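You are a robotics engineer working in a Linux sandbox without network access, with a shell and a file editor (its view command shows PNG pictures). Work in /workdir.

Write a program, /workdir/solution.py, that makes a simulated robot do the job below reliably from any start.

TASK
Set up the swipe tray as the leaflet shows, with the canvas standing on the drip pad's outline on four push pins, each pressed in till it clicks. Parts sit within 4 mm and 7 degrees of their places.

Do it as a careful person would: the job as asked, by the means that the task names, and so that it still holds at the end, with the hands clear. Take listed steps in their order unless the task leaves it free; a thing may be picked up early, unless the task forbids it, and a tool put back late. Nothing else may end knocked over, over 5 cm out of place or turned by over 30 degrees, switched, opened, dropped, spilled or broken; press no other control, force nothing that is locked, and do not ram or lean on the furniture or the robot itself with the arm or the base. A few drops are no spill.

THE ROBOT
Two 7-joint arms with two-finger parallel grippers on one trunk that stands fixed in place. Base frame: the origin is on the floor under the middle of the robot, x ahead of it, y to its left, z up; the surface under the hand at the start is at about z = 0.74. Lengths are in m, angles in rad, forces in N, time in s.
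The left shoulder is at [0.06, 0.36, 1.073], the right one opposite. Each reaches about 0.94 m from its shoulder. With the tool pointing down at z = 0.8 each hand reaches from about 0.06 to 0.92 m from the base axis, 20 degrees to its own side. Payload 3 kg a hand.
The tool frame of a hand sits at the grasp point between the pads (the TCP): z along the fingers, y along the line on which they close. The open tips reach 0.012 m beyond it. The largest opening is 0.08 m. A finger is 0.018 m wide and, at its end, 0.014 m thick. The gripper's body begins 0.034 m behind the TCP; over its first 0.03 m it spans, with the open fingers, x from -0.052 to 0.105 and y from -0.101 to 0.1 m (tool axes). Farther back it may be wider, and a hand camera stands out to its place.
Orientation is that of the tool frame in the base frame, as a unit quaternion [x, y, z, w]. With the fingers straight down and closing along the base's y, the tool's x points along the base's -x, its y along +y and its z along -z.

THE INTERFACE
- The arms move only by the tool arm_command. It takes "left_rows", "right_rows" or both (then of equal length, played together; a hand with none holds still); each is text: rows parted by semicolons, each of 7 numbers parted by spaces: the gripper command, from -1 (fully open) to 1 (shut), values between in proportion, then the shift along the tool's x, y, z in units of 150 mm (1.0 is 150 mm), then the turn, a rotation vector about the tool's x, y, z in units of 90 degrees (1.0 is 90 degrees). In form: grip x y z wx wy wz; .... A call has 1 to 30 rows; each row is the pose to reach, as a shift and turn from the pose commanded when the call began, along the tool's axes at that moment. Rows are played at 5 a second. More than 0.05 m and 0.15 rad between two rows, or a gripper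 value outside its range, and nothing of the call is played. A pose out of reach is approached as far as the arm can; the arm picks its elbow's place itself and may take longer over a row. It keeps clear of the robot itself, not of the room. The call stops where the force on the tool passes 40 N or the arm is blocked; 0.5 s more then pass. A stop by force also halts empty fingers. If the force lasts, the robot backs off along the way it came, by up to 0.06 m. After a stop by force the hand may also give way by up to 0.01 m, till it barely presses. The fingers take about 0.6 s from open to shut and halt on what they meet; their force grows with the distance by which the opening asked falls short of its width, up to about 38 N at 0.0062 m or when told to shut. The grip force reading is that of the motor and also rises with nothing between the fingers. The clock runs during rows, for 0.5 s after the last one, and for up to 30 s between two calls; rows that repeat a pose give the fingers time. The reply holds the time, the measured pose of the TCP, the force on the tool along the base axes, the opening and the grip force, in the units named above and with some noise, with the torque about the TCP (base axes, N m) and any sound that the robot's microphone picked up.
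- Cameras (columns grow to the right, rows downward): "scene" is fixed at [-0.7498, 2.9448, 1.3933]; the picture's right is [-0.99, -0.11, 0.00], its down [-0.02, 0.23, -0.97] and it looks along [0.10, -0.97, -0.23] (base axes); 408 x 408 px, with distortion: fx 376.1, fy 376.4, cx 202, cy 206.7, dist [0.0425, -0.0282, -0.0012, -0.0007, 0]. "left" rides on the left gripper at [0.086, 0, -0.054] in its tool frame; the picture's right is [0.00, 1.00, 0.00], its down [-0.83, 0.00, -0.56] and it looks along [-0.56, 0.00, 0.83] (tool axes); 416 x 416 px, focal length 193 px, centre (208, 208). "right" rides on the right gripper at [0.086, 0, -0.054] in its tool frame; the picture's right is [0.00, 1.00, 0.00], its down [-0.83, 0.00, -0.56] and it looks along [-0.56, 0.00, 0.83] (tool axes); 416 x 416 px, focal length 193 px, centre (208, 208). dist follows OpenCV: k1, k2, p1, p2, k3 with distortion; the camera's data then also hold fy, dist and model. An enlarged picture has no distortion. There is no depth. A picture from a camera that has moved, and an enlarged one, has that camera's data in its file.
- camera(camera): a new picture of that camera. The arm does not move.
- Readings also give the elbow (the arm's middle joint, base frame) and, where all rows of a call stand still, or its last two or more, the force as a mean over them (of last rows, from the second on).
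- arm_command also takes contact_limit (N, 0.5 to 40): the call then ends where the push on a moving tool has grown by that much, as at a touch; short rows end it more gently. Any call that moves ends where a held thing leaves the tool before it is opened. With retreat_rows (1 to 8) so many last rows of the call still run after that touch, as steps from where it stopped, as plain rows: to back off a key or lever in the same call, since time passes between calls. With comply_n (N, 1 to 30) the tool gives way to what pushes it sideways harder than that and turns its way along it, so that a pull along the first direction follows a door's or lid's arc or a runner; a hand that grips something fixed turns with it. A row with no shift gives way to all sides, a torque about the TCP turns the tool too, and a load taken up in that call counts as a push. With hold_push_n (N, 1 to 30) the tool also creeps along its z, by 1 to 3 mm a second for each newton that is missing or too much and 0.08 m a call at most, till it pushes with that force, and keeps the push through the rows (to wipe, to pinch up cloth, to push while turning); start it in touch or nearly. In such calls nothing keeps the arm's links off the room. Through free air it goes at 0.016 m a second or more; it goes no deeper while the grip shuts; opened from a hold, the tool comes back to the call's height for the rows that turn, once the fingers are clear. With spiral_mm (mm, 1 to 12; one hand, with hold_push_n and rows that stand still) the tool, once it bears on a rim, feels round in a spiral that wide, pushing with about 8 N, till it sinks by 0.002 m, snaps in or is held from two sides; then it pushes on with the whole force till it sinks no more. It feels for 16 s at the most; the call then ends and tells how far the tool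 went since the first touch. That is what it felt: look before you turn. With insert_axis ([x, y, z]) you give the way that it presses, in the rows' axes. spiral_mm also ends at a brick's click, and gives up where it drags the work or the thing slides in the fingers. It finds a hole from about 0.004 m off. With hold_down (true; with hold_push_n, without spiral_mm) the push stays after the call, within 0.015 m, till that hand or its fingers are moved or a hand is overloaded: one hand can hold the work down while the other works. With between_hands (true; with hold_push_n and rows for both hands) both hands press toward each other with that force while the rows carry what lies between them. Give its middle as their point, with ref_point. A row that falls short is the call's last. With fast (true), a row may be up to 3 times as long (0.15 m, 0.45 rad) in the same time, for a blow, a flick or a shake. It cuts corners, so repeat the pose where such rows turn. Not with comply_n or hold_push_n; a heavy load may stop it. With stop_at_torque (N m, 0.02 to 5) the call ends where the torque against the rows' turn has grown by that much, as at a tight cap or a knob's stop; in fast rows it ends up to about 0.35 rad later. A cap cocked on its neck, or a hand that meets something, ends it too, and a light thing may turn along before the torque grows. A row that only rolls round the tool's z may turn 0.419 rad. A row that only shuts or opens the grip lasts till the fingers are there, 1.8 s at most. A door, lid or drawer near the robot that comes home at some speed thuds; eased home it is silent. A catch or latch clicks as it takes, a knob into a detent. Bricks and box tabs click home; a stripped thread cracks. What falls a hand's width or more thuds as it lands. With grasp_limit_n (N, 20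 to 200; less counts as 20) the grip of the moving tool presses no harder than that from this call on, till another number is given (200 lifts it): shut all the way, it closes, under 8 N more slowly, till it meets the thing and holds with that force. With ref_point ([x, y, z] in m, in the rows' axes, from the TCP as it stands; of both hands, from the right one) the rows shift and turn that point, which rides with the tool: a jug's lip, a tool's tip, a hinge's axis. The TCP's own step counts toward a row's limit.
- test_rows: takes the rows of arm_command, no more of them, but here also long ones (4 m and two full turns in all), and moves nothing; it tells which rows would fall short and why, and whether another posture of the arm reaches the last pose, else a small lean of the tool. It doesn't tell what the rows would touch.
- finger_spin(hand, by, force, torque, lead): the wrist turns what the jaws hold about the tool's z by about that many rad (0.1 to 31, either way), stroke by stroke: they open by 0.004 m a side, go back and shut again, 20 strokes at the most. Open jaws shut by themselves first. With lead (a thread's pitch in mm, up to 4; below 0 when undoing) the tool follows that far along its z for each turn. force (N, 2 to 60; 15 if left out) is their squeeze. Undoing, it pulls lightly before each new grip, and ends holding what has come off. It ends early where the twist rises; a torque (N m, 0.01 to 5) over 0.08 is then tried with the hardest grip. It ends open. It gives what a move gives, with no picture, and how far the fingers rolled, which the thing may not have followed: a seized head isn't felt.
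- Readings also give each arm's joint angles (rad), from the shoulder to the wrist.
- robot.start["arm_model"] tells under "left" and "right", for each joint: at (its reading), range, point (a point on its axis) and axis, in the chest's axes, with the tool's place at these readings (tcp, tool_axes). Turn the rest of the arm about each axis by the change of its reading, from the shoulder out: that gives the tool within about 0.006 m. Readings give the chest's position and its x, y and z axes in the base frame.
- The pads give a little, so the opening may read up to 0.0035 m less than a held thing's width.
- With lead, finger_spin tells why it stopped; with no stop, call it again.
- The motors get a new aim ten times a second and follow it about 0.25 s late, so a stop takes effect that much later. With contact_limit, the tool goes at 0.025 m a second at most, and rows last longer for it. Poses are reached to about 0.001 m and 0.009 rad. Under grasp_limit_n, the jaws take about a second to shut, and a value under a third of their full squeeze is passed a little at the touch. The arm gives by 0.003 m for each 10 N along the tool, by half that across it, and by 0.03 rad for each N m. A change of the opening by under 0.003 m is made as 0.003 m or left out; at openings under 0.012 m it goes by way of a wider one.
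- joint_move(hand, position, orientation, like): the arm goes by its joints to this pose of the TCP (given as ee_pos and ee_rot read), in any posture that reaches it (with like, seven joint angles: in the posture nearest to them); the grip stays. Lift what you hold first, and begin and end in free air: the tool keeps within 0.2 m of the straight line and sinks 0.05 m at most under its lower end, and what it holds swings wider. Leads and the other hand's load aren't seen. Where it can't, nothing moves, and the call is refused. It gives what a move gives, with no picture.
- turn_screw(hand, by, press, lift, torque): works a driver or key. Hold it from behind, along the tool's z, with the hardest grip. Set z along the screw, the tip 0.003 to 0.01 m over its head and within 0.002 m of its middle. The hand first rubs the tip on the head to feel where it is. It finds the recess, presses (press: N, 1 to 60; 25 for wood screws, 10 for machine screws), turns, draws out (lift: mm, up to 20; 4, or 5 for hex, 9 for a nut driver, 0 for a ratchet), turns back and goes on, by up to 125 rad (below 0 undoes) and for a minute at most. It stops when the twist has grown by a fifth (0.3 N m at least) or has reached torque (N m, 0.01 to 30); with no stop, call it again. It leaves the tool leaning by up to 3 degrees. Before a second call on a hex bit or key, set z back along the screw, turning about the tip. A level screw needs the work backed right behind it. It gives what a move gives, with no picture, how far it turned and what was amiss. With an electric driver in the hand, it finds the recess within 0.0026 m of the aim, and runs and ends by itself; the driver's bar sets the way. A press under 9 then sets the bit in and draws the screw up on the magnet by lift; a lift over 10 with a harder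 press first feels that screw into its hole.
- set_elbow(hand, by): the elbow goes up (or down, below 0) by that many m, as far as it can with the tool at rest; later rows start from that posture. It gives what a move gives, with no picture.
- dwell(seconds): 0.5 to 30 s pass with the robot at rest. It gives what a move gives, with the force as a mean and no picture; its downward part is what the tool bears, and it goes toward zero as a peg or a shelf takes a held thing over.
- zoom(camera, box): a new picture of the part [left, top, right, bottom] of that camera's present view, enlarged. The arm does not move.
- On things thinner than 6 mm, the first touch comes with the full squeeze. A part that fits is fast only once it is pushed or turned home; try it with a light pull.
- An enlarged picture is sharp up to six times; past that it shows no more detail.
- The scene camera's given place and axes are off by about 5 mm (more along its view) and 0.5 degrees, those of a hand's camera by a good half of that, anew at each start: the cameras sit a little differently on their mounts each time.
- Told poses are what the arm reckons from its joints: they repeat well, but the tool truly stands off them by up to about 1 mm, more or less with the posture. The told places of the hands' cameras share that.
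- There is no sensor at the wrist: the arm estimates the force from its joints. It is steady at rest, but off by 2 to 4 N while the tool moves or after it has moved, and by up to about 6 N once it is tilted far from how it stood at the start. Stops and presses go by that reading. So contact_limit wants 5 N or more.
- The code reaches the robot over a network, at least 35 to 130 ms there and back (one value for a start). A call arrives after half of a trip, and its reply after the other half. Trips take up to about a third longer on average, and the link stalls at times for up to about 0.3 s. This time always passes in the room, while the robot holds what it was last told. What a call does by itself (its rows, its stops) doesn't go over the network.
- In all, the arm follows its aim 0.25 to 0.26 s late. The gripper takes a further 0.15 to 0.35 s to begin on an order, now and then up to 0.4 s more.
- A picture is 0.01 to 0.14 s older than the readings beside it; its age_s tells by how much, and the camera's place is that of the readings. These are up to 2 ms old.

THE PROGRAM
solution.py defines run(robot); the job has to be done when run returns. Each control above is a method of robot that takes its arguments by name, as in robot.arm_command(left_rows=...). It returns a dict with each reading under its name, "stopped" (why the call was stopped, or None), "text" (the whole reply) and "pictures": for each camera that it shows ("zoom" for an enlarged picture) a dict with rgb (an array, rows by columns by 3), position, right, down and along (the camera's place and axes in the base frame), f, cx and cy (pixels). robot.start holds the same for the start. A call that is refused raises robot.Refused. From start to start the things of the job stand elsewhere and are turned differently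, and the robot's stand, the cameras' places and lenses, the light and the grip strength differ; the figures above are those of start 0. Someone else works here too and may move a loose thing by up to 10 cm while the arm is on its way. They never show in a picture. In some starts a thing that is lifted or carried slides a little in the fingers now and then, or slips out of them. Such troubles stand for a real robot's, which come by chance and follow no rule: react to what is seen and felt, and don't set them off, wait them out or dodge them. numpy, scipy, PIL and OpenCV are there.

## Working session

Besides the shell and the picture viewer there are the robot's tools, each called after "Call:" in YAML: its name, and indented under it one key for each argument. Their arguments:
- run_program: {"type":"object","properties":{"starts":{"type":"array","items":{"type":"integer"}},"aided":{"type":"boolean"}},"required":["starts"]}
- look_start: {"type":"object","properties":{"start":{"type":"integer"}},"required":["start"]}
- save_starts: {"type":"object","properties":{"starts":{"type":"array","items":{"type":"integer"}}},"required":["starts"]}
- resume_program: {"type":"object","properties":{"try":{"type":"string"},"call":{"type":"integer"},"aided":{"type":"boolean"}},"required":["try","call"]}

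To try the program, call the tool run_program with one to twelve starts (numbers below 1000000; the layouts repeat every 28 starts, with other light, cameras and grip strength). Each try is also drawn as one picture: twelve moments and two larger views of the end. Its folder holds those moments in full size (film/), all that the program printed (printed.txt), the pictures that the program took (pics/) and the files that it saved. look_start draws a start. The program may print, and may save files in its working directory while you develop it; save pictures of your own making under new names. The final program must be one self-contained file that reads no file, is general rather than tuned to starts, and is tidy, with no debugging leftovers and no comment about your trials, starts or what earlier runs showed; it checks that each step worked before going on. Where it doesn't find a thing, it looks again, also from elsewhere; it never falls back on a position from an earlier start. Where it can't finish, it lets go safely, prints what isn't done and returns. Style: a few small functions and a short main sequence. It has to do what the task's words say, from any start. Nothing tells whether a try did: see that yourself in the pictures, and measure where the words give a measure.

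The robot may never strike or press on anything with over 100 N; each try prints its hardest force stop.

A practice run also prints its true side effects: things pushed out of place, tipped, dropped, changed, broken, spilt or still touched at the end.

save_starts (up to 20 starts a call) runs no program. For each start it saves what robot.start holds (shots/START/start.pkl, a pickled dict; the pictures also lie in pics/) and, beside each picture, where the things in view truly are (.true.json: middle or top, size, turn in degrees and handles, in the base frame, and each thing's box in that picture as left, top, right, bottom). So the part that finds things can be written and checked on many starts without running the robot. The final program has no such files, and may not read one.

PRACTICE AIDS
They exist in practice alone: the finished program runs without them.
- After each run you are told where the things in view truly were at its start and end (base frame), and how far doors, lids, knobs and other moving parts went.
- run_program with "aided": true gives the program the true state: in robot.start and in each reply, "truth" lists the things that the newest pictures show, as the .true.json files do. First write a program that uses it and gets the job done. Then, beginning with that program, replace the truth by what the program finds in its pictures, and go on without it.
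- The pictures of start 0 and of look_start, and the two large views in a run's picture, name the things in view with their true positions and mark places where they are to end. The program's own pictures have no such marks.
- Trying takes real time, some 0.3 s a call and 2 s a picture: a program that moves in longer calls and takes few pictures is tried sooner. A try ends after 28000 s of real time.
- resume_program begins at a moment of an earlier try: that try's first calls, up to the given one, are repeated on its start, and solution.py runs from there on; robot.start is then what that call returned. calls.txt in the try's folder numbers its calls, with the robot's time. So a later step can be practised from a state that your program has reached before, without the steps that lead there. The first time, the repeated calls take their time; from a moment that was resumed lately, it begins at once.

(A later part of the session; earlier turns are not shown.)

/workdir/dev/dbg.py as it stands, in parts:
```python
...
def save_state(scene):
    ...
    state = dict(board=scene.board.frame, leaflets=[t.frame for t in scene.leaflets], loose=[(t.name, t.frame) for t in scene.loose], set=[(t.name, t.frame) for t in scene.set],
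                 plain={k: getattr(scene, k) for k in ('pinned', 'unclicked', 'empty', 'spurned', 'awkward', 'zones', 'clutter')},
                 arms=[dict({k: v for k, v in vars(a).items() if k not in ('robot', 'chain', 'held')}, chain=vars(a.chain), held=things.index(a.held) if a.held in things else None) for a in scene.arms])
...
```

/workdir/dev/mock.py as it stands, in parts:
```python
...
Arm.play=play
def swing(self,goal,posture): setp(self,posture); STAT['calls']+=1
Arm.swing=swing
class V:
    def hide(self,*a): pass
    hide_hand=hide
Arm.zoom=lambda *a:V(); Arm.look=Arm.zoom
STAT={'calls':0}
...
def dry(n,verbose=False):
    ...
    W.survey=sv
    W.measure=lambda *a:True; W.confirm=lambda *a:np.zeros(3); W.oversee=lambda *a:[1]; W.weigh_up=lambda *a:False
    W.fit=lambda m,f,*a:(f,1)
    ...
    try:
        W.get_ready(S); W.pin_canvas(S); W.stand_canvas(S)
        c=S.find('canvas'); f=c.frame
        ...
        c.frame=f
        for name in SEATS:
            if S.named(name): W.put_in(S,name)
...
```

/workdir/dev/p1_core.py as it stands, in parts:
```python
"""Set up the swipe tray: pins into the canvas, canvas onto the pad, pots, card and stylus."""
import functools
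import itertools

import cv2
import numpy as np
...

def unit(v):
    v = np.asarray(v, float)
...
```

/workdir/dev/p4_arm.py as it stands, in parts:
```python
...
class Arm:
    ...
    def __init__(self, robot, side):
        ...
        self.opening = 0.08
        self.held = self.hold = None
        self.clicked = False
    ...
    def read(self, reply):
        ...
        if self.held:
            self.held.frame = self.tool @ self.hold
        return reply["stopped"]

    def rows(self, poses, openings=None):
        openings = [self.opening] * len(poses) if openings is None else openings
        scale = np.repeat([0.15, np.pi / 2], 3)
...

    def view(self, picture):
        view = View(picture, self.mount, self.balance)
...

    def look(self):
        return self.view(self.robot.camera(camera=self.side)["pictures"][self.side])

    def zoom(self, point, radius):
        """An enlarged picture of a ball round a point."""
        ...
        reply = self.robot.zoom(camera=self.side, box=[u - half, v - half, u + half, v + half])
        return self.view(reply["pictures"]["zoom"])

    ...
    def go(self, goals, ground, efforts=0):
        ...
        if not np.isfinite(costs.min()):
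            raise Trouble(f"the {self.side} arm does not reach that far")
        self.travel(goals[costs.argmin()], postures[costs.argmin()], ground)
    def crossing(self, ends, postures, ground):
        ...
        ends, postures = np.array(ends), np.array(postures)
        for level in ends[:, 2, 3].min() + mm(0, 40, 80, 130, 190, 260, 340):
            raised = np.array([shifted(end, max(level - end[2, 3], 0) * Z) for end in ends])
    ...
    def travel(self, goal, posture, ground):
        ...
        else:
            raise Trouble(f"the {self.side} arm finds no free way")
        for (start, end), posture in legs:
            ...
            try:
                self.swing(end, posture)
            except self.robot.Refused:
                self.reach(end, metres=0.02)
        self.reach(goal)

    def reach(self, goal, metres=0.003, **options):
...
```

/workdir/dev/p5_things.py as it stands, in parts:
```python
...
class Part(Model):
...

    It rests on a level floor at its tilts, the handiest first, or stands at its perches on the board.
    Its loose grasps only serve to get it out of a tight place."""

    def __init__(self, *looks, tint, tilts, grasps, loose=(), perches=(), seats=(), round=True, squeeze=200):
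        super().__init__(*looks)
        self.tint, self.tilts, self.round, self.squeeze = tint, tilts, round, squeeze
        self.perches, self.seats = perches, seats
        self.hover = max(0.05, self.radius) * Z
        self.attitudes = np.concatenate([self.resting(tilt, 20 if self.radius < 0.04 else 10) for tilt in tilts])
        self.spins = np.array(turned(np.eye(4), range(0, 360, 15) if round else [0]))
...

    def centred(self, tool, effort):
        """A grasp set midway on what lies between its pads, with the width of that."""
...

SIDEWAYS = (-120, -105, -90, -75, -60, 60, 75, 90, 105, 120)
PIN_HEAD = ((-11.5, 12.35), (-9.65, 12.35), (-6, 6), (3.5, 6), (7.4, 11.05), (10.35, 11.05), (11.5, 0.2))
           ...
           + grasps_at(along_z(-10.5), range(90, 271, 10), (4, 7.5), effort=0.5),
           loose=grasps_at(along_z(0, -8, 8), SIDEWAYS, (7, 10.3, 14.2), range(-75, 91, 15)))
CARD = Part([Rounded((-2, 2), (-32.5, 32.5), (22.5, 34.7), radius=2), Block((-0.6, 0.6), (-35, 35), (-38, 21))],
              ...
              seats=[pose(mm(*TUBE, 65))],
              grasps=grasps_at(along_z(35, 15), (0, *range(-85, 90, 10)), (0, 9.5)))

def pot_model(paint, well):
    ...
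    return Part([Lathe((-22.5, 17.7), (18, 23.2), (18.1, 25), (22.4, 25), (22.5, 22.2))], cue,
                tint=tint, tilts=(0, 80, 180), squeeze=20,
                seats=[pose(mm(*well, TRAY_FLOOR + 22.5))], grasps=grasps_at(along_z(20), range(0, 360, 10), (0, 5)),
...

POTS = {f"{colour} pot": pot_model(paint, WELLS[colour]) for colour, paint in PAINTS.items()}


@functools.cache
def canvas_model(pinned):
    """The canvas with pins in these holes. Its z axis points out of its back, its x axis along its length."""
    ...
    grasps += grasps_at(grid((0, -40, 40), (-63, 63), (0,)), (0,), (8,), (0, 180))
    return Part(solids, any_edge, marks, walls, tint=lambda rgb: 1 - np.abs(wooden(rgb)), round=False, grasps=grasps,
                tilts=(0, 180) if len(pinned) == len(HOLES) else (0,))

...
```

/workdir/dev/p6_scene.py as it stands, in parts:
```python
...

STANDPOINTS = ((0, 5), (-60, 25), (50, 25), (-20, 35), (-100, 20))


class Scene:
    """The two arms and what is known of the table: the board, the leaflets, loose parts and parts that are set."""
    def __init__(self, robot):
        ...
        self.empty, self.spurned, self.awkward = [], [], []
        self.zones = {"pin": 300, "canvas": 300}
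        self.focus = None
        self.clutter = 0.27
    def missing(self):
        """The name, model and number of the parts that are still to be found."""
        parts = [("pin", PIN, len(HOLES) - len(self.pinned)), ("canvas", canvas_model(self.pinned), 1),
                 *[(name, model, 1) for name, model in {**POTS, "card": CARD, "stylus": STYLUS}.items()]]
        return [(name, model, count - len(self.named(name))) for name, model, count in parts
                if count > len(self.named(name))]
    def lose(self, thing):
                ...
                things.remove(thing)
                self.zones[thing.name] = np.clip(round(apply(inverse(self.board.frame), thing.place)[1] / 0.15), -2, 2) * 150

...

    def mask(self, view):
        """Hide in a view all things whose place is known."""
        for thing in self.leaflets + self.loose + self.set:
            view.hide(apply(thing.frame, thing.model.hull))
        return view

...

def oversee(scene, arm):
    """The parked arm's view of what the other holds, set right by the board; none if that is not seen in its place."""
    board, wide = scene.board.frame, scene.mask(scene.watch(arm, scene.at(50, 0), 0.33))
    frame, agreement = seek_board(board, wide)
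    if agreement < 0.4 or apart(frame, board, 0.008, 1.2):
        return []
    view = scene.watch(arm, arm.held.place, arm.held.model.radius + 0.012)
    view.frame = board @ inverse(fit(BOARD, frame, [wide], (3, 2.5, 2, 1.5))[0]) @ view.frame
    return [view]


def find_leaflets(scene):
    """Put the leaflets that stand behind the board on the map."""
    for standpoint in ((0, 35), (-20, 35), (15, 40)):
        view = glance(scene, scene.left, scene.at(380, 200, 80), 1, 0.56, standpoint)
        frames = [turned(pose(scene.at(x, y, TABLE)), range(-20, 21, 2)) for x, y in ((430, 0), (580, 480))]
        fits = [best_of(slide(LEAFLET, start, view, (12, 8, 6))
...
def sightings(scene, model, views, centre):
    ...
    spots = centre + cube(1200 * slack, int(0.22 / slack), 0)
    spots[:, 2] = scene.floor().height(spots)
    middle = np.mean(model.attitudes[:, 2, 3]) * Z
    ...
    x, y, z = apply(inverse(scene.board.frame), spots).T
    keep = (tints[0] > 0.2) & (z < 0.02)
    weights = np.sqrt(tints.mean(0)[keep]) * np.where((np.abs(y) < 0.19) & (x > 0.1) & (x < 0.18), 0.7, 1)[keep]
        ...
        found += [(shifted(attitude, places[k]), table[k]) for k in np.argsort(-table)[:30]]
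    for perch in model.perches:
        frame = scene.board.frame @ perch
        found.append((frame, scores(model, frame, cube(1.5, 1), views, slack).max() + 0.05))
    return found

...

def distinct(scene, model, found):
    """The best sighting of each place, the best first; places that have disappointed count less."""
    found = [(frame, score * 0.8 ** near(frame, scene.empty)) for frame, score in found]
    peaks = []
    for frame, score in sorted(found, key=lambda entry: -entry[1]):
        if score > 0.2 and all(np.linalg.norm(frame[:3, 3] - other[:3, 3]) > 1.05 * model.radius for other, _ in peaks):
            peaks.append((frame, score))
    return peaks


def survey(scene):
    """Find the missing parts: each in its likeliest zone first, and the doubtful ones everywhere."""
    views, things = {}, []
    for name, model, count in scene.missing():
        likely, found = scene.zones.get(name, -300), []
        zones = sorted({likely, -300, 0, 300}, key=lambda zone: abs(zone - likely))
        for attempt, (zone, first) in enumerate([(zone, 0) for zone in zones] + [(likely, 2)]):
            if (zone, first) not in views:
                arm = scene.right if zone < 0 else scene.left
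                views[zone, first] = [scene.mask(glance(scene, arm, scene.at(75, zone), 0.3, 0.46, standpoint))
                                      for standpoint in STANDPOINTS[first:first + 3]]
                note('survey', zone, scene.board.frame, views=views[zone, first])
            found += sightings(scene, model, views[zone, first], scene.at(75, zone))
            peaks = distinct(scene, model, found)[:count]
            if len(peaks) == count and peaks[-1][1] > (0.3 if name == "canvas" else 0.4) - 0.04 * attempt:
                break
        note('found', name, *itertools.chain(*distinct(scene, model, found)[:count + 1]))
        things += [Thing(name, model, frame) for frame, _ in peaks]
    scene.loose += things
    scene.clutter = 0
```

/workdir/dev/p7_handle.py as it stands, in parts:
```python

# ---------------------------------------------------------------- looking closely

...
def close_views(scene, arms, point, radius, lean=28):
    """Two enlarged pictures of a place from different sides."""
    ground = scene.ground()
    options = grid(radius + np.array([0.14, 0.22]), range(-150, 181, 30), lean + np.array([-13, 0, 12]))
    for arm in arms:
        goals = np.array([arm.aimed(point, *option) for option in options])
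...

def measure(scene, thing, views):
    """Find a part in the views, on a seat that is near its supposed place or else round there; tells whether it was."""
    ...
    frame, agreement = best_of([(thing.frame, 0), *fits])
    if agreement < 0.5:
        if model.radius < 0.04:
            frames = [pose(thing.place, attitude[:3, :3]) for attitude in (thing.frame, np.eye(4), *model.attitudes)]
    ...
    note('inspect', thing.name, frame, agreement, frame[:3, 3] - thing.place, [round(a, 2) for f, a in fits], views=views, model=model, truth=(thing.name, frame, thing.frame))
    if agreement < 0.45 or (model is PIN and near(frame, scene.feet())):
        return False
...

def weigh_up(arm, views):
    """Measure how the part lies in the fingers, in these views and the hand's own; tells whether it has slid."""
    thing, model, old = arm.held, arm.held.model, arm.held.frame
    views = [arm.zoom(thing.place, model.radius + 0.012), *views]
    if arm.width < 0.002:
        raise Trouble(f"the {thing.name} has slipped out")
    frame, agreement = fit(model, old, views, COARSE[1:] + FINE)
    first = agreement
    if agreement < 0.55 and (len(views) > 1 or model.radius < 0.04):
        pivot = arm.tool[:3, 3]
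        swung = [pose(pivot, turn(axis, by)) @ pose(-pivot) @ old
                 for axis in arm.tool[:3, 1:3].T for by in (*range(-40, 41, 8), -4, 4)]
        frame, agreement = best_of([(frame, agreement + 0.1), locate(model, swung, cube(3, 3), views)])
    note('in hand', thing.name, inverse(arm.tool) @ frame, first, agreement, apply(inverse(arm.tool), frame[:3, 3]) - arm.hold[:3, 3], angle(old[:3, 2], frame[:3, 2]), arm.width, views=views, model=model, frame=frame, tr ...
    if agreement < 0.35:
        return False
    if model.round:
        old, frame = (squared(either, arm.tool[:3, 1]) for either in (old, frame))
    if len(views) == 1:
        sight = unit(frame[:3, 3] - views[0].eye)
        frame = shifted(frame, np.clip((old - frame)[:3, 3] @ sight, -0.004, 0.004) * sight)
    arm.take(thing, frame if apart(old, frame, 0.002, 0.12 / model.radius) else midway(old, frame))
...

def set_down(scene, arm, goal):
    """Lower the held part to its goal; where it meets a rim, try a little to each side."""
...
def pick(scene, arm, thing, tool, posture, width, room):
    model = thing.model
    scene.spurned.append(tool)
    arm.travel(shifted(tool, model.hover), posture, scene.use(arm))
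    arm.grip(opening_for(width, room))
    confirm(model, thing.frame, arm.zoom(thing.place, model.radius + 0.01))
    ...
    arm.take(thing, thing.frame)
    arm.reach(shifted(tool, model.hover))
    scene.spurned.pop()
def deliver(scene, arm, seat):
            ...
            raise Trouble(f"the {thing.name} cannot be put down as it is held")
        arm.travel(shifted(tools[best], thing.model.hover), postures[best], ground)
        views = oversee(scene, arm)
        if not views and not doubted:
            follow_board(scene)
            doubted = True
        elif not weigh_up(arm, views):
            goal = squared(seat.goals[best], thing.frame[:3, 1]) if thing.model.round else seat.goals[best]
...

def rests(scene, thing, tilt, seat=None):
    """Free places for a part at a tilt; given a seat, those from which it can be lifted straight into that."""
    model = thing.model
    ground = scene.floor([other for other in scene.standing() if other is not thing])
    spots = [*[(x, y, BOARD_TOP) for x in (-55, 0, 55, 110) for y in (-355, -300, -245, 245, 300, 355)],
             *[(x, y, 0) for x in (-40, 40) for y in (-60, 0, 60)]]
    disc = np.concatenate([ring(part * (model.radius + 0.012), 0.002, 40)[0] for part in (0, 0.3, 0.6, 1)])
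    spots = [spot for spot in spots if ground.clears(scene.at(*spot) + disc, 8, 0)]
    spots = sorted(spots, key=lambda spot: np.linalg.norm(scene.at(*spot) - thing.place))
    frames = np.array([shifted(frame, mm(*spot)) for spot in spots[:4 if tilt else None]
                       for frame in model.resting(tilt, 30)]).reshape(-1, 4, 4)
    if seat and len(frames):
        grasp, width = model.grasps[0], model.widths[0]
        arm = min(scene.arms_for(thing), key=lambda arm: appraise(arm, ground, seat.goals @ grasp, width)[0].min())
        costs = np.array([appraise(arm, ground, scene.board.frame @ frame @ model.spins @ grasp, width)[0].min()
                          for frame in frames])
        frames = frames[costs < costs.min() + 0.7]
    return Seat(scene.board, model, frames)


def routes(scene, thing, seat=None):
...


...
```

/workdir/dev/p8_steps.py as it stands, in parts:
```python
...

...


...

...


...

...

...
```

```bash
cd /workdir && cat > /tmp/e2.py <<'E'
from dev.ed import *
rep('p1_core.py','import functools\n','import contextlib\nimport functools\n')
# ---- arm
rep('p4_arm.py','self.held = self.hold = None','self.held = self.hold = self.dropped = None')
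rep('p4_arm.py','''            self.held.frame = self.tool @ self.hold
''','''            self.held.frame = self.tool @ self.hold
            if self.width < 0.002 or "left the tool" in reply["text"]:
                self.dropped, self.held = self.held, None
                raise Trouble(f"the {self.dropped.name} has slipped out")
''')
sub('p4_arm.py','    def swing(self','    def view(self','''    def swing(self, goal, posture, halvings=2):
        """Go by the joints to a pose in that posture; a way that is refused is tried in halves."""
        quaternion = Rotation.from_matrix(goal[:3, :3]).as_quat()
        try:
            self.read(self.robot.joint_move(hand=self.side, position=goal[:3, 3].tolist(),
                                            orientation=quaternion.tolist(), like=posture.tolist()))
        except self.robot.Refused:
            if not halvings:
                return self.reach(goal, metres=0.02)
            half = (self.posture + posture) / 2
            self.swing(self.chain.forward(half[None])[0][0], half, halvings - 1)
            self.swing(goal, posture, halvings - 1)

''')
sub('p4_arm.py','    def look(self):','    def zoom(self','')
rep('p4_arm.py','''        return self.view(reply["pictures"]["zoom"])''','''        self.read(reply)
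        view = View(reply["pictures"]["zoom"], self.mount, self.balance)
        view.hide_hand(self.tool, self.width)
        return view''')
sub('p4_arm.py','    def view(self','    def zoom(self','')
rep('p4_arm.py','''            try:
                self.swing(end, posture)
            except self.robot.Refused:
                self.reach(end, metres=0.02)
''','''            self.swing(end, posture)
''')
rep('p4_arm.py','mm(0, 40, 80, 130, 190, 260, 340)','mm(0, 20, 45, 80, 130, 190, 260, 340)')
# ---- things
rep('p5_things.py','''    It rests on a level floor at its tilts, the handiest first, or stands at its perches on the board.
    Its loose grasps only serve to get it out of a tight place."""''','''    It rests on a level floor at its tilts, the handiest first, or stands at its perches on the board, and it is
    to end on one of its seats. Its loose grasps only serve to get it out of a tight place."""''')
rep('p5_things.py','def __init__(self, *looks, tint, tilts, grasps, loose=(), perches=(), seats=(), round=True, squeeze=200):','def __init__(self, *looks, tint, tilts, grasps, loose=(), perches=(), seats=(), round=True, squeeze=200):')
rep('p5_things.py','        self.hover = max(0.05, self.radius) * Z\n','')
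rep('p5_things.py','''           loose=grasps_at(along_z(0, -8, 8), SIDEWAYS, (7, 10.3, 14.2), range(-75, 91, 15)))''','''           loose=[grasp for grasp in grasps_at(along_z(0, -8, 8), SIDEWAYS, (7, 10.3, 14.2), range(-75, 91, 15))
                  if spares_point(grasp[0])])''')
rep('p5_things.py','SIDEWAYS = (','''def spares_point(tool):
    """Whether the pads of a hand that grips a pin stay off its point."""
    x, y, z = apply(inverse(tool), mm(0, 0, -21.5))
    return abs(x) > 0.012 or abs(y) < 0.011 or z > 0.014


SIDEWAYS = (''')
rep('p5_things.py','''    return Part(solids, any_edge, marks, walls, tint=lambda rgb: 1 - np.abs(wooden(rgb)), round=False, grasps=grasps,
                tilts=(0, 180) if len(pinned) == len(HOLES) else (0,))''','''    part = Part(solids, any_edge, marks, walls, tint=lambda rgb: 1 - np.abs(wooden(rgb)), round=False, grasps=grasps,
                tilts=(0, 180) if len(pinned) == len(HOLES) else (0,))
    part.widths += 0.004
    return part''')
rep('p5_things.py','@functools.cache\ndef canvas_model','''TRAY_PARTS = {**POTS, "card": CARD, "stylus": STYLUS}


@functools.cache
def canvas_model''')
rep('p5_things.py','''PAINTS.items()}


TRAY_PARTS''','''PAINTS.items()}
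TRAY_PARTS''')
# ---- scene
rep('p6_scene.py','(-100, 20))\n','''(-100, 20))
ZONES = [(75, -300), (75, 0), (75, 300)]
FAR_ZONES = [(75, -600), (75, 600), (-225, -300), (-225, 0), (-225, 300)]
''')
rep('p6_scene.py','self.zones = {"pin": 300, "canvas": 300}\n        self.focus = None','self.zones = {"canvas": ZONES[2], "pin": ZONES[2], **dict.fromkeys(TRAY_PARTS, ZONES[0])}\n        self.focus, self.touched = None, False')
sub('p6_scene.py','        parts = [("pin"','        return [(name, model, count - len','''        parts = [("canvas", canvas_model(self.pinned), 1), ("pin", PIN, len(HOLES) - len(self.pinned)),
                 *[(name, model, 1) for name, model in TRAY_PARTS.items()]]
''')
rep('p6_scene.py','''                self.zones[thing.name] = np.clip(round(apply(inverse(self.board.frame), thing.place)[1] / 0.15), -2, 2) * 150''','''                x, y, _ = 1000 * apply(inverse(self.board.frame), thing.place)
                self.zones[thing.name] = (75 if x > -50 else -50, 150 * round(y / 150))''')
rep('p6_scene.py','''    def mask(self, view):
        """Hide in a view all things whose place is known."""
        for thing in self.leaflets + self.loose + self.set:
            view.hide(apply(thing.frame, thing.model.hull))
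        return view''','''    def mask(self, view, spared=()):
        """Hide in a view the things whose place is known."""
        for thing in self.leaflets + self.loose + self.set:
            if thing not in spared:
                view.hide(apply(thing.frame, thing.model.hull))
        return view''')
sub('p6_scene.py','def oversee(','def find_leaflets','''def oversee(scene, arm):
    """Have the parked arm check that the board is in its place; None if it is not seen there.

    Otherwise gives its view, set right by the board, of what the other arm holds, if that is large enough to tell."""
    board, wide = scene.board.frame, scene.mask(scene.watch(arm, scene.at(50, 0), 0.33))
    frame, agreement = seek_board(board, wide)
    if agreement < 0.4 or apart(frame, board, 0.008, 1.2):
        return None
    if arm.held.model.radius < 0.04:
        return []
    view = scene.watch(arm, arm.held.place, arm.held.model.radius + 0.012)
    view.frame = board @ inverse(fit(BOARD, frame, [wide], (3, 2.5, 2, 1.5))[0]) @ view.frame
    return [view]


''')
rep('p6_scene.py','spots[:, 2] = scene.floor().height(spots)','spots[:, 2] = scene.floor([thing for thing in scene.standing() if thing.name == "canvas"]).height(spots)')
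rep('p6_scene.py','keep = (tints[0] > 0.2) & (z < 0.02)','keep = (tints[0] > 0.2) & (z < (0.042 if model.radius < 0.1 else 0.01))')
rep('p6_scene.py','''    for perch in model.perches:
        frame = scene.board.frame @ perch
        found.append((frame, scores(model, frame, cube(1.5, 1), views, slack).max() + 0.05))
''','''    for frame in [scene.board.frame @ home for home in (*model.perches, *model.seats)]:
        tint = np.nan_to_num([model.tint(view.colours(frame[:3, 3] + cube(4, 1), 1)) for view in views]).max(1)
        weight = np.sqrt(max(np.sort(tint)[-2], 0))
        found.append((frame, weight * (scores(model, frame, cube(1.5, 1), views, slack).max() + 0.05)))
''')
sub('p6_scene.py','def distinct(',None,'''def distinct(scene, model, found):
    """The best sighting of each place, the best first; places that have disappointed count less."""
    taken = scene.feet() if model is PIN else []
    found = [(frame, score * 0.8 ** near(frame, scene.empty)) for frame, score in found if not near(frame, taken)]
    peaks = []
    for frame, score in sorted(found, key=lambda entry: -entry[1]):
        if score > 0.2 and all(np.linalg.norm(frame[:3, 3] - other[:3, 3]) > 1.05 * model.radius for other, _ in peaks):
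            peaks.append((frame, score))
    return peaks


def zone_views(scene, zone, standpoints):
    """Pictures of a zone of the table, from those of the standpoints that an arm can take."""
    arm, views = scene.right if zone[1] < 0 else scene.left, []
    for standpoint in standpoints:
        with contextlib.suppress(OutOfReach):
            views.append(scene.mask(glance(scene, arm, scene.at(*zone), 0.3, 0.46, standpoint), scene.named("canvas")))
    note('survey', zone, scene.board.frame, views=views)
    return views


def survey(scene):
    """Find the missing parts: each in its likeliest zone first, and the doubtful ones everywhere."""
    pictures, things = functools.cache(functools.partial(zone_views, scene)), []
    for name, model, count in scene.missing():
        likely, found, peaks = scene.zones[name], [], []
        looks = [(zone, STANDPOINTS[:3]) for zone in sorted({likely, *ZONES}, key=lambda zone: math.dist(zone, likely))]
        looks += [(likely, STANDPOINTS[2:]), *[(zone, STANDPOINTS[:3]) for zone in FAR_ZONES]]
        for number, (zone, standpoints) in enumerate(looks):
            if len(pictures(zone, standpoints)) > 1:
                found += sightings(scene, model, pictures(zone, standpoints), scene.at(*zone))
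            peaks = distinct(scene, model, found)[:count]
            if len(peaks) == count and peaks[-1][1] > (0.35 if name == "canvas" else 0.6) * (1 if number < 2 else 0.6):
                break
        note('found', name, number, *itertools.chain(*distinct(scene, model, found)[:count + 1]))
        (scene.loose if name == "canvas" else things).extend(Thing(name, model, frame) for frame, _ in peaks)
    scene.loose += things
    scene.clutter = 0
''')
rep('p1_core.py','import itertools\n','import itertools\nimport math\n')
rep('p1_core.py','def unit(v):','''class OutOfReach(Trouble):
    """An arm cannot get to where it was sent."""


def unit(v):''')
rep('p4_arm.py','raise Trouble(f"the {self.side} arm does not reach','raise OutOfReach(f"the {self.side} arm does not reach')
rep('p4_arm.py','raise Trouble(f"the {self.side} arm finds no free','raise OutOfReach(f"the {self.side} arm finds no free')
# ---- handling
rep('p7_handle.py','if agreement < 0.5:\n        if model.radius','if agreement < 0.45:\n        if model.radius')
sub('p7_handle.py','def weigh_up(','# ------------------------------------------','''def weigh_up(arm, views):
    """Check how the part lies in the fingers, in these views and the hand's own; tells whether it has slid."""
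    thing, model, old = arm.held, arm.held.model, arm.held.frame
    views = [arm.zoom(thing.place, model.radius + 0.012), *views]
    frame, agreement = fit(model, old, views, FINE if len(views) == 1 else COARSE[2:] + FINE, STIFF)
    first = agreement
    if agreement < 0.5 and (len(views) > 1 or model.radius < 0.04):
        pivot = arm.tool[:3, 3]
        swung = [pose(pivot, turn(axis, by)) @ pose(-pivot) @ old
                 for axis in arm.tool[:3, 1:3].T for by in (0, -4, 4, *range(-40, 41, 8))]
        frame, agreement = best_of([(frame, agreement + 0.12), locate(model, swung, cube(3, 3), views, STIFF / 8)])
    note('in hand', thing.name, inverse(arm.tool) @ frame, first, agreement, apply(inverse(arm.tool), frame[:3, 3]) - arm.hold[:3, 3], angle(old[:3, 2], frame[:3, 2]), arm.width, views=views, model=model, frame=frame, truth=(thing.name, frame, old))
    if agreement < 0.4:
        return False
    if model.round:
        old, frame = (squared(either, arm.tool[:3, 1]) for either in (old, frame))
    arm.take(thing, frame if apart(old, frame, 0.002, 0.12 / model.radius) else midway(old, frame))
    return apart(old, thing.frame, 0.005, 5)


''')
rep('p7_handle.py','def set_down(','HOVER = 0.055 * Z\n\n\ndef set_down(')
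rep('p7_handle.py','''    scene.spurned.append(tool)
    arm.travel(shifted(tool, model.hover), posture''','''    scene.spurned.append(tool)
    scene.touched = True
    arm.travel(shifted(tool, max(HOVER[2], model.radius) * Z), posture''')
rep('p7_handle.py','arm.reach(shifted(tool, model.hover))','arm.reach(shifted(tool, HOVER))')
rep('p7_handle.py','thing.model.hover','HOVER')
rep('p7_handle.py','''        if not views and not doubted:
            follow_board(scene)
            doubted = True
        elif not weigh_up(arm, views):''','''        if views is None and not doubted:
            follow_board(scene)
            doubted = True
        elif not weigh_up(arm, views or []):''')
# ---- steps
sub('p8_steps.py','def pin_canvas(','# -----------------------------------','''def pin_canvas(scene, count):
    """Press pins into the canvas until that many of them have clicked."""
    for _ in range(4):
        if len(scene.pinned) >= count and not scene.unclicked:
            return
        canvas = lay_canvas(scene)
        if scene.unclicked:
            press_home(scene, canvas, scene.unclicked[0])
        else:
            seats = [pose(mm(*hole, 20)) for hole in HOLES if hole not in scene.pinned]
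            pin = min(scene.named("pin") or [scene.find("pin")], key=lambda pin: (near(pin.frame, scene.awkward), pin.tilt))
            install(scene, pin, Seat(canvas, PIN, seats, lean=13, put=press_in))
    raise Trouble("a pin does not click")


''')
rep('p8_steps.py','weigh_up(left, oversee(scene, left))','weigh_up(left, oversee(scene, left) or [])')
rep('p8_steps.py','''        if views or doubted:
            break
        follow_board(scene)
    weigh_up(right, views)''','''        if views or doubted:
            break
        follow_board(scene)
    weigh_up(right, views or [])''')
rep('p8_steps.py','''    ground = scene.ground()
    for arm in scene.arms:
        costs, postures, _ = appraise(arm, ground, tools, 0.08)''','''    ground, scene.touched = scene.ground(), True
    for arm in scene.arms:
        costs, postures, _ = appraise(arm, ground, tools, 0.08)''')
sub('p8_steps.py','def stand_canvas(',None,'''def stand_canvas(scene):
    """Have the canvas stand face up on the pad's outline."""
    canvas, right = scene.find("canvas"), scene.right
    if canvas.tilt < 90 and not (right.held and abs(right.hold[1, 2]) > 0.9):
        hand_over(scene, lay_canvas(scene))
    if right.held:
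        stand_up(scene, canvas)
    for pushes in range(10):
        views = [scene.mask(view) for view in inspect(scene, canvas)]
        frame, agreement = fit(BOARD, scene.board.frame, views, (3, 2, 1.5), LEVEL)
        note('outline', frame, agreement, frame[:3, 3] - scene.board.place, views=views, model=BOARD)
        if agreement < 0.45 or canvas.tilt < 90:
            raise Trouble("the canvas and its outline are not seen as they should be")
        seat = Seat(Thing("pad", PAD, frame), canvas.model, CANVAS_PLACES)
        if seat.bears(canvas, 0.003 if canvas in scene.set else 0.0018 + 0.00015 * pushes, 2):
            return scene.finish(canvas)
        nudge(scene, canvas, nearest(seat.goals, canvas.frame))
    raise Trouble("the canvas does not come to its place")


# ---------------------------------------------------------------- the whole job

def put_in(scene, name):
    """Have a pot, the card or the stylus sit in its place on the tray."""
    thing = scene.find(name)
    install(scene, thing, Seat(scene.board, thing.model, thing.model.seats), degrees=8)
    scene.finish(thing)


def get_ready(scene):
    scene.board.frame = spot_board(scene)
    find_leaflets(scene)
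    scene.board.frame = midway(*[calibrate(scene, arm) for arm in scene.arms])
    find_leaflets(scene)
    survey(scene)


def regroup(scene, thorough):
    """After a mishap: lift the hands, look anew for the parts in question or else for all, and free the hands."""
    for arm in scene.arms:
        with contextlib.suppress(Trouble):
            arm.read(arm.robot.dwell(seconds=0.5))
        if not arm.held and arm.opening < 0.002:
            arm.grip(min(arm.width + 0.012, 0.08))
        if arm.tool[2, 3] < scene.at(0, 0, 130)[2]:
            arm.move(shifted(arm.tool, HOVER))
    scene.clutter = 0.13
    follow_board(scene)
    for thing in [scene.focus, scene.left.dropped, scene.right.dropped, *scene.loose * thorough]:
        scene.lose(thing)
    survey(scene)
    for arm in scene.arms:
        if arm.held and arm.held.name != "canvas":
            lay_off(scene, arm)


def withdraw(scene):
    """Set down whatever is still held, and take both hands away."""
    for arm in scene.arms:
        with contextlib.suppress(Trouble, arm.robot.Refused):
            if arm.held:
                arm.move(shifted(arm.tool, (scene.board.place - arm.tool[:3, 3]) * Z), contact_limit=7)
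                arm.held = None
                arm.grip(min(arm.width + 0.015, 0.08))
                arm.move(shifted(arm.tool, HOVER))
        with contextlib.suppress(Trouble, arm.robot.Refused):
            scene.park(arm)
''')
open('/workdir/dev/p9_main.py','w').write('''

def persist(scene, step, *arguments):
    """Do a step, starting afresh after each mishap; tells whether it was done."""
    for attempt in range(10):
        try:
            if attempt and step is not get_ready:
                regroup(scene, thorough=attempt % 3 == 0)
            step(scene, *arguments)
            return True
        except (Trouble, scene.left.robot.Refused) as trouble:
            print(f"Trying again: {trouble}.")
    return False


STEPS = {"finding the parts": (get_ready,),
         **{f"pressing in pin {count}": (pin_canvas, count) for count in range(1, len(HOLES) + 1)},
         "standing the canvas on its outline": (stand_canvas,),
         **{f"setting the {name}": (put_in, name) for name in TRAY_PARTS}}


def work(scene):
    """Do the steps in their order, then go over them again until all is found in place; gives those not done."""
    names = list(STEPS)
    for _ in range(4):
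        scene.touched = False
        for number, name in enumerate(names):
            if not persist(scene, *STEPS[name]):
                return names[number:]
        if not scene.touched:
            return []
        names = list(STEPS)[1:]
    return ["the last check"]


def run(robot):
    robot = Counted(robot)
    scene = Scene(robot)
    undone = work(scene)
    withdraw(scene)
    print(f"Not done: {', '.join(undone)}." if undone else "The swipe tray is set up.")
''')
rep('dbg.py',"'zones', 'clutter')","'zones', 'clutter', 'touched')")
rep('mock.py','W.pin_canvas(S); ','[W.pin_canvas(S,k) for k in (1,2,3,4)]; ')
rep('mock.py','for name in SEATS:','for name in TRAY_PARTS:')
rep('mock.py','W.oversee=lambda *a:[1]','W.oversee=lambda *a:[1]; W.Scene.mask=lambda s,v,*a:v')
rep('mock.py',"Arm.zoom=lambda *a:V(); Arm.look=Arm.zoom","Arm.zoom=lambda *a:V()")
rep('mock.py',"class V:\n","class V:\n    colours=lambda s,p:np.full((1,3),np.nan)\n")
rep('x_once.py','TRIES = 4','TRIES = 6')
E
python3 - < /tmp/e2.py && dev/b.sh dev/x_once.py && python3 -m pyflakes solution.py 2>/dev/null | head; grep -n "hover" dev/p*.py; (python3 -c "
from dev.mock import *
print(len(PIN.grasps)); dry(3)" & python3 -c "
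from dev.mock import *
dry(0)"; wait)
```

```text
944
3 ok 324 91s canl8 pinl2 pinl4 pinl2 pinl4 pinl2 pinl2 pinl2 pinl2 pinl2 canl8 whir4 copr4 tear2 navr4 yelr4 carr4 styr2
0 FAIL the copper pot does not come to sit install:304 < put_in:208 < dry:78 316 100s canl8 pinl4 pinl2 pinl2 pinl2 pinl2 pinl2 pinl2 pinl4 pinl2 pinl4 canl8 whir4 copr2 copr2 copr2 copr2 copr2 copr2
```

```bash
cd /workdir && cat > /tmp/m1.py <<'E'
from dev.mock import *
import dev.vw as W
S=dry(0)
n=[i for i,a in enumerate(LOG) if len(a)>1 and isinstance(a[1],str) and a[1]=='copper pot'][0]
for a in LOG[n:]:
    o=[]
    for x in a:
        if isinstance(x,np.ndarray) and x.shape==(4,4): o.append('[%.0f %.0f %.0f t%.0f d%.0f]'%(*(x[:3,3]*1000),angle(x[:3,2],Z),np.degrees(np.arctan2(x[1,2],x[0,2]))))
        elif isinstance(x,np.ndarray): pass
        else: o.append(str(round(x,3) if isinstance(x,float) else x))
    if a[0]!='down': print(*o)
E
python3 - < /tmp/m1.py
```

```text
0 FAIL the copper pot does not come to sit install:304 < put_in:208 < dry:78 316 87s canl8 pinl4 pinl2 pinl2 pinl2 pinl2 pinl2 pinl2 pinl4 pinl2 pinl4 canl8 whir4 copr2 copr2 copr2 copr2 copr2 copr2
plan copper pot 0 right inf
plan copper pot 0 left inf
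plan copper pot 1 right inf
plan copper pot 1 left inf
plan copper pot 2 right 3.037
gripped right copper pot [749 -365 766 t175 d-83] [-0 1 5 t105 d90] 0.051 0.05 2
over [587 -280 770 t80 d60] [587 -280 831 t175 d-120] 8
plan copper pot 0 right inf
plan copper pot 0 left inf
plan copper pot 1 right inf
plan copper pot 1 left inf
plan copper pot 2 right 3.079
gripped right copper pot [587 -280 776 t175 d-120] [0 1 5 t105 d90] 0.051 0.05 2
over [587 -280 770 t80 d60] [587 -280 831 t175 d-120] 8
plan copper pot 0 right inf
plan copper pot 0 left inf
plan copper pot 1 right inf
plan copper pot 1 left inf
plan copper pot 2 right 3.08
gripped right copper pot [587 -280 776 t175 d-120] [0 1 5 t105 d90] 0.051 0.05 2
over [587 -280 770 t80 d60] [587 -280 831 t175 d-120] 8
plan copper pot 0 right inf
plan copper pot 0 left inf
plan copper pot 1 right inf
plan copper pot 1 left inf
plan copper pot 2 right 3.08
gripped right copper pot [587 -280 776 t175 d-120] [0 1 5 t105 d90] 0.051 0.05 2
over [587 -280 770 t80 d60] [587 -280 831 t175 d-120] 8
plan copper pot 0 right inf
plan copper pot 0 left inf
plan copper pot 1 right inf
plan copper pot 1 left inf
plan copper pot 2 right 3.08
gripped right copper pot [587 -280 776 t175 d-120] [0 1 5 t105 d90] 0.051 0.05 2
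over [587 -280 770 t80 d60] [587 -280 831 t175 d-120] 8
plan copper pot 0 right inf
plan copper pot 0 left inf
plan copper pot 1 right inf
plan copper pot 1 left inf
plan copper pot 2 right 3.08
gripped right copper pot [587 -280 776 t175 d-120] [0 1 5 t105 d90] 0.051 0.05 2
over [587 -280 770 t80 d60] [587 -280 831 t175 d-120] 8
```

```bash
cd /workdir && python3 - <<'E'
from dev.ed import *
sub('p7_handle.py','def rests(','def lay_off','''def rests(scene, thing, tilt, seat=None):
    """Free places for a part at a tilt, away from the table's edge; given a seat, those best for lifting it on."""
    model = thing.model
    ground = scene.floor([other for other in scene.standing() if other is not thing])
    spots = [*[(x, y, BOARD_TOP) for x in (-55, 0, 55, 110) for y in (-355, -300, -245, 245, 300, 355)],
             *[(x, y, 0) for x in (-40, 40) for y in (-60, 0, 60)]]
    disc = np.concatenate([ring(part * (model.radius + 0.012), 0.002, 40)[0] for part in (0, 0.3, 0.6, 1)])
    spots = [spot for spot in spots if ground.clears(scene.at(*spot) + disc, 8, 0)]
    spots = sorted(spots, key=lambda spot: np.linalg.norm(scene.at(*spot) - thing.place) + 0.1 * (spot[0] < -50))
    frames = np.array([shifted(frame, mm(*spot)) for spot in spots[:5 if tilt else None]
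                       for frame in model.resting(tilt, 30)]).reshape(-1, 4, 4)
    if seat and len(frames):
        grasps, width = model.pitched(50 if abs(tilt - 90) < 40 else 0)

        def cost(arm, goals):
            return appraise(arm, ground, (goals[:, None] @ grasps).reshape(-1, 4, 4), width)[0].min()

        arm = min(scene.arms_for(thing), key=lambda arm: cost(arm, seat.goals))
        costs = np.array([cost(arm, scene.board.frame @ frame @ model.spins) for frame in frames])
        frames = frames[costs < costs.min() + 0.7]
    return Seat(scene.board, model, frames)


def routes(scene, thing, seat=None):
    """The seat, then the rests by way of which a part can get there, each with the grasps that it allows."""
    model = thing.model
    if seat:
        yield seat, model.firm
    if thing.name != "canvas":
        if len(model.tilts) > 1:
            yield rests(scene, thing, model.tilts[0], seat), model.firm
        else:
            yield Seat(scene.board, model, model.perches), model.firm
        lying = min(model.tilts, key=lambda tilt: abs(tilt - 90))
        for tilt, onward in ((lying, seat), (lying, None), (lying + 20, None), (lying - 20, None)):
            yield rests(scene, thing, tilt, onward), np.full(len(model.firm), True)
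        if scene.holder(thing):
            yield rests(scene, thing, thing.tilt), None


''')
rep('p5_things.py','''    def centred(self''','''    def pitched(self, degrees):
        """The easiest firm grasps that lie at this angle to the part's axis, and their width."""
        chosen = self.firm & (np.abs(self.grasps[:, 2, 2] + np.cos(np.radians(degrees))) < 0.001)
        chosen &= self.efforts == self.efforts[chosen].min()
        return self.grasps[chosen], self.widths[chosen].max()

    def centred(self''')
rep('p5_things.py','(0, *range(-85, 90, 10)), (0, 9.5)','range(-90, 91, 10), (0, 9.5)')
E
python3 - <<'E'
from dev.vw import *
for m in (PIN,CARD,STYLUS,POTS['navy pot']): print([len(m.pitched(d)[0]) for d in (0,50)],[m.pitched(d)[1] for d in (0,50)])
E
cat > /tmp/mall.py <<'E'
import sys; sys.path.insert(0,'/workdir')
from dev.mock import *
import multiprocessing as mp
def f(n): dry(n)
if __name__=='__main__': mp.Pool(2,maxtasksperchild=1).map(f,[int(a) for a in sys.argv[1:]],1)
E
timeout 570 python3 /tmp/mall.py 0 2 7 8 13 22 23 14
```

```text
[1, 2] [np.float64(0.022080087153123464), np.float64(0.022080087153123464)]
[6, 4] [np.float64(0.008000000000000004), np.float64(0.069)]
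[2, 4] [np.float64(0.0087), np.float64(0.0087)]
[1, 2] [np.float64(0.04999059852242507), np.float64(0.04999059852242507)]
2 ok 351 109s canl8 pinl2 pinl2 pinl4 pinl4 pinl2 pinl2 pinl4 pinl2 pinl2 pinl2 canl8 whir4 copr4 tear4 navr4 umbr2 yelr4 carr4 styr2
0 ok 353 117s canl8 pinl4 pinl2 pinl2 pinl2 pinl2 pinl2 pinl2 pinl4 pinl2 pinl4 canl8 whir4 copr2 copr2 tear4 navr4 umbr4 carr4 styr2
8 ok 328 90s canl8 pinl4 pinl4 pinl2 pinl2 pinl4 pinl2 pinl4 pinl2 canl8 whir4 copr4 tear4 navr4 umbr4 yelr2 carr4 styr2
7 ok 376 125s canl8 pinl4 pinl4 pinl4 pinl2 pinl4 pinl4 pinl2 pinl4 pinl4 pinl4 pinl4 canl8 whir2 whir4 copr4 tear4 navr4 umbr2 yelr2 carr4 styr2
13 ok 297 88s canl8 pinl4 pinl4 pinl4 pinl4 pinl4 pinl4 pinl4 pinl2 canl8 whir4 copr4 tear2 umbr4 carr4 styr2
23 FAIL the left hand was held up reach:207 < hand_over:129 < stand_canvas:187 < dry:72 164 53s canl8 pinl2 pinl2 pinl4 pinl2 pinl4 pinl2 pinl2 pinl4 canl8
22 ok 391 131s canl8 pinl4 pinl4 pinl4 pinl4 pinl4 pinl4 pinl4 pinl2 pinl4 pinl4 pinl4 pinl4 canl8 whir4 copr4 tear2 tear4 navr4 umbr4 yelr4 carr4 styr2
14 FAIL the left hand was held up reach:207 < hand_over:129 < stand_canvas:187 < dry:72 199 72s canl8 pinl2 pinl4 pinl2 pinl2 pinl2 pinl2 pinl4 pinl2 pinl4 pinl2 pinl2 canl8
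```

```bash
cd /workdir && cat > /tmp/m1.py <<'E'
from dev.mock import *
import dev.vw as W, sys
S=dry(int(sys.argv[1]))
a=S.left; print(a.posture, a.chain.low, a.chain.high); print(a.tool); 
c=S.find('canvas'); print(inverse(a.tool)@c.frame)
E
(python3 - 23 < /tmp/m1.py & python3 - 14 < /tmp/m1.py; wait)
```

```text
23 FAIL the left hand was held up reach:207 < hand_over:129 < stand_canvas:187 < dry:72 164 56s canl8 pinl2 pinl2 pinl4 pinl2 pinl4 pinl2 pinl2 pinl4 canl8
[-0.0511 -1.2712  1.1282  2.9569  1.0174  0.7296  0.1265] [-2.8623 -1.7279 -2.8623  0.55   -2.8623 -0.576  -3.6477] [2.8623 1.7279 2.8623 3.0369 2.8623 3.1241 2.0769]
[[-0.8096  0.0313  0.5862  0.3363]
 [ 0.0203  0.9995 -0.0254  0.1344]
 [-0.5867 -0.0086 -0.8098  1.0388]
 [ 0.      0.      0.      1.    ]]
[[-0.0203 -0.9997 -0.0162  0.0044]
 [-0.9995  0.0207 -0.025  -0.0675]
 [ 0.0254  0.0157 -0.9996  0.079 ]
 [ 0.      0.      0.      1.    ]]
14 FAIL the left hand was held up reach:207 < hand_over:129 < stand_canvas:187 < dry:72 199 74s canl8 pinl2 pinl4 pinl2 pinl2 pinl2 pinl2 pinl4 pinl2 pinl4 pinl2 pinl2 canl8
[ 0.693  -0.7596 -0.2845  2.9569 -1.0105  0.5191 -1.9023] [-2.8623 -1.7279 -2.8623  0.55   -2.8623 -0.576  -3.6477] [2.8623 1.7279 2.8623 3.0369 2.8623 3.1241 2.0769]
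[[ 0.8011  0.0066  0.5985  0.3994]
 [ 0.015  -0.9998 -0.0091  0.2015]
 [ 0.5984  0.0162 -0.8011  1.0468]
 [ 0.      0.      0.      1.    ]]
[[-0.015   0.9994  0.0307 -0.0235]
 [ 0.9998  0.0147  0.0095  0.0855]
 [ 0.0091  0.0308 -0.9995  0.0765]
 [ 0.      0.      0.      1.    ]]
```

```bash
cd /workdir && python3 - <<'E'
from dev.ed import *
rep('p8_steps.py','''    left.reach(left.tool @ pose(mm(0, 0, -60)))
''','''    left.reach(left.tool @ pose(mm(0, 0, -40)), metres=0.015)
    left.move(shifted(left.tool, mm(0, 40, 50)))
''')
E
timeout 570 python3 /tmp/mall.py 23 14; dev/b.sh dev/x_once.py
```

```text
23 ok 317 86s canl8 pinl2 pinl2 pinl4 pinl2 pinl4 pinl2 pinl2 pinl4 canl8 whir4 copr4 tear4 navr4 umbr2 carr4 styr2
14 ok 350 105s canl8 pinl2 pinl4 pinl2 pinl2 pinl2 pinl2 pinl4 pinl2 pinl4 pinl2 pinl2 canl8 whir4 copr4 tear2 navr4 yelr4 carr4 styr2
```

```bash
cd /workdir && cat > /tmp/es.py <<'E'
import sys; sys.path.insert(0,'/workdir')
from dev.ev import *
import multiprocessing as mp
def one(run):
    B=board_of(run); S=Scene.__new__(Scene); S.board=Thing('b',BOARD,B); S.leaflets=[]; S.loose=[]; S.set=[]; S.empty=[]; S.pinned=(); S.arms=[]
    V={}
    for l in open(f'runs/{run}/log.txt'):
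        m=re.match(r'c\d+ survey (?:\(75, )?(-?\d+).*#(\d+)',l)
        if m and int(m[1]) not in V: V[int(m[1])]=stored(run,int(m[2]))['views']
    out=run
    for name,model in TRAY_PARTS.items():
        p=distinct(S,model,sightings(S,model,V[-300],S.at(75,-300)))
        out+=' %s %s'%(name[:4],'/'.join('%.2f'%s for f,s in p[:2]))
    p=distinct(S,PIN,sightings(S,PIN,V[300],S.at(75,300))); out+=' pin '+'/'.join('%.2f'%s for f,s in p[:5])
    return out
if __name__=='__main__':
    for o in mp.Pool(2).map(one,[os.path.basename(p) for p in sorted(glob.glob('runs/%s*'%sys.argv[1]))],1): print(o)
E
time python3 /tmp/es.py 022
```

```text
022_start0 whit 0.96/0.62 copp 0.79/0.57 teal 0.95 navy 0.64 umbe 0.86/0.57 yell 0.90/0.37 card 0.90/0.32 styl 0.63 pin 0.92/0.82/0.78/0.73
022_start1 whit 0.86/0.64 copp 0.92/0.61 teal 0.94 navy 0.58 umbe 0.86/0.60 yell 0.88/0.45 card 0.95/0.27 styl 0.62 pin 0.92/0.89/0.87/0.72
022_start2 whit 0.93/0.67 copp 0.91/0.65 teal 0.94 navy 0.66 umbe 0.80/0.58 yell 0.92/0.45 card 1.01/0.30 styl 0.63 pin 0.71/0.66/0.62/0.62
022_start3 whit 0.95/0.66 copp 0.87/0.61 teal 0.82/0.49 navy 0.88/0.36 umbe 0.93/0.53 yell 0.95/0.42 card 0.93/0.30 styl 0.62 pin 0.83/0.75/0.74/0.70
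022_start4 whit 0.92/0.60 copp 0.93/0.61 teal 0.90 navy 0.64 umbe 0.89/0.55 yell 0.94/0.59 card 0.96/0.33 styl 0.63 pin 0.82/0.79/0.61
022_start5 whit 0.77/0.64 copp 0.87/0.60 teal 0.89 navy 0.69 umbe 0.87/0.58 yell 0.89/0.43 card 0.90/0.31 styl 0.61 pin 0.76/0.74/0.73/0.66
real	0m37.127s
user	1m9.706s
sys	0m0.718s
```

```bash
cd /workdir && python3 - <<'E'
from dev.ev import *
import collections
R=collections.defaultdict(list)
for c in cases(r'\w+ pot','inspect'):
    if np.linalg.norm(c['err'])>0.005: continue
    d=stored(c['run'],c['k']); f=d['frame']
    col=np.concatenate([v.colours(apply(f,cube(5,2)+0.008*Z)) for v in d['views']])
    t={n:np.nanmean(m.tint(col)) for n,m in POTS.items()}
    o=max(v for n,v in t.items() if n!=c['name'])
    R[c['name']].append('%.2f/%.2f %s'%(t[c['name']],o,np.nanmedian(col,0).round().astype(int).tolist()))
for k,v in R.items(): print(k,' '.join(v))
E
```

```text
white pot 0.60/0.12 [152, 150, 140] 0.57/0.13 [176, 176, 158] 0.87/0.00 [186, 185, 185] 0.67/0.00 [199, 197, 196] 0.46/0.42 [200, 197, 163] 0.64/0.00 [147, 146, 144]
copper pot 0.72/0.15 [137, 81, 45] 0.87/0.19 [155, 89, 52] 0.51/0.16 [165, 128, 36] 0.51/0.12 [152, 96, 64] 0.48/0.18 [185, 141, 41] 0.50/0.18 [189, 142, 43] 0.44/0.05 [125, 86, 59]
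teal pot 0.79/0.02 [38, 94, 119] 0.52/0.02 [64, 118, 135] 0.81/0.01 [33, 85, 106] 0.48/0.15 [135, 157, 117] 0.66/0.01 [50, 115, 145] 0.58/0.01 [41, 94, 115]
navy pot 0.36/0.03 [24, 31, 51] 0.16/0.02 [48, 53, 74] 0.44/0.10 [36, 43, 70] 0.14/0.08 [73, 78, 98] 0.40/0.04 [56, 62, 87] 0.25/0.01 [37, 41, 60]
umber pot 0.50/0.05 [71, 55, 46] 0.34/0.04 [73, 53, 41] 0.46/0.04 [91, 72, 61] 0.42/0.03 [61, 44, 32]
yellow pot 0.73/0.07 [177, 158, 8] 0.70/0.07 [167, 156, 40] 0.67/0.05 [238, 211, 3] 0.65/0.02 [195, 187, 55]
```

```bash
cd /workdir && python3 - <<'E'
from dev.ed import *
rep('p5_things.py','perches=(), seats=(), round=True, squeeze=200):','perches=(), seats=(), round=True, squeeze=200, sure=0.55):')
rep('p5_things.py','self.perches, self.seats = perches, seats','self.perches, self.seats, self.sure = perches, seats, sure')
rep('p5_things.py','''Its loose grasps only serve to get it out of a tight place."""''','''Its loose grasps only serve to get it out of a tight place. A sighting that
    scores above sure is taken without looking further."""''')
rep('p5_things.py','tilts=(0, 80, 180), squeeze=20,','tilts=(0, 80, 180), squeeze=20, sure=0.72,')
rep('p5_things.py','tilts=(0, 180) if len(pinned) == len(HOLES) else (0,))','tilts=(0, 180) if len(pinned) == len(HOLES) else (0,), sure=0.35)')
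rep('p6_scene.py','(0.35 if name == "canvas" else 0.6) * (1 if number < 2 else 0.6)','model.sure * (1 if number < 2 else 0.72)')
rep('p7_handle.py','''    if agreement < 0.45 or (model is PIN and near(frame, scene.feet())):''','''    if agreement < 0.45 or mistaken(scene, model, frame, views):''')
rep('p7_handle.py','def measure(scene','''def mistaken(scene, model, frame, views):
    """Whether what is seen at a frame is a pin that sits in the canvas already, or a pot of another colour."""
    if model not in POTS.values():
        return model is PIN and near(frame, scene.feet())
    colours = np.concatenate([view.colours(apply(frame, cube(5, 2))) for view in views])
    return 1.5 * np.nansum(model.tint(colours)) < max(np.nansum(pot.tint(colours)) for pot in POTS.values())


def measure(scene''')
E
dev/b.sh dev/x_once.py
```

```text
(no output)
```

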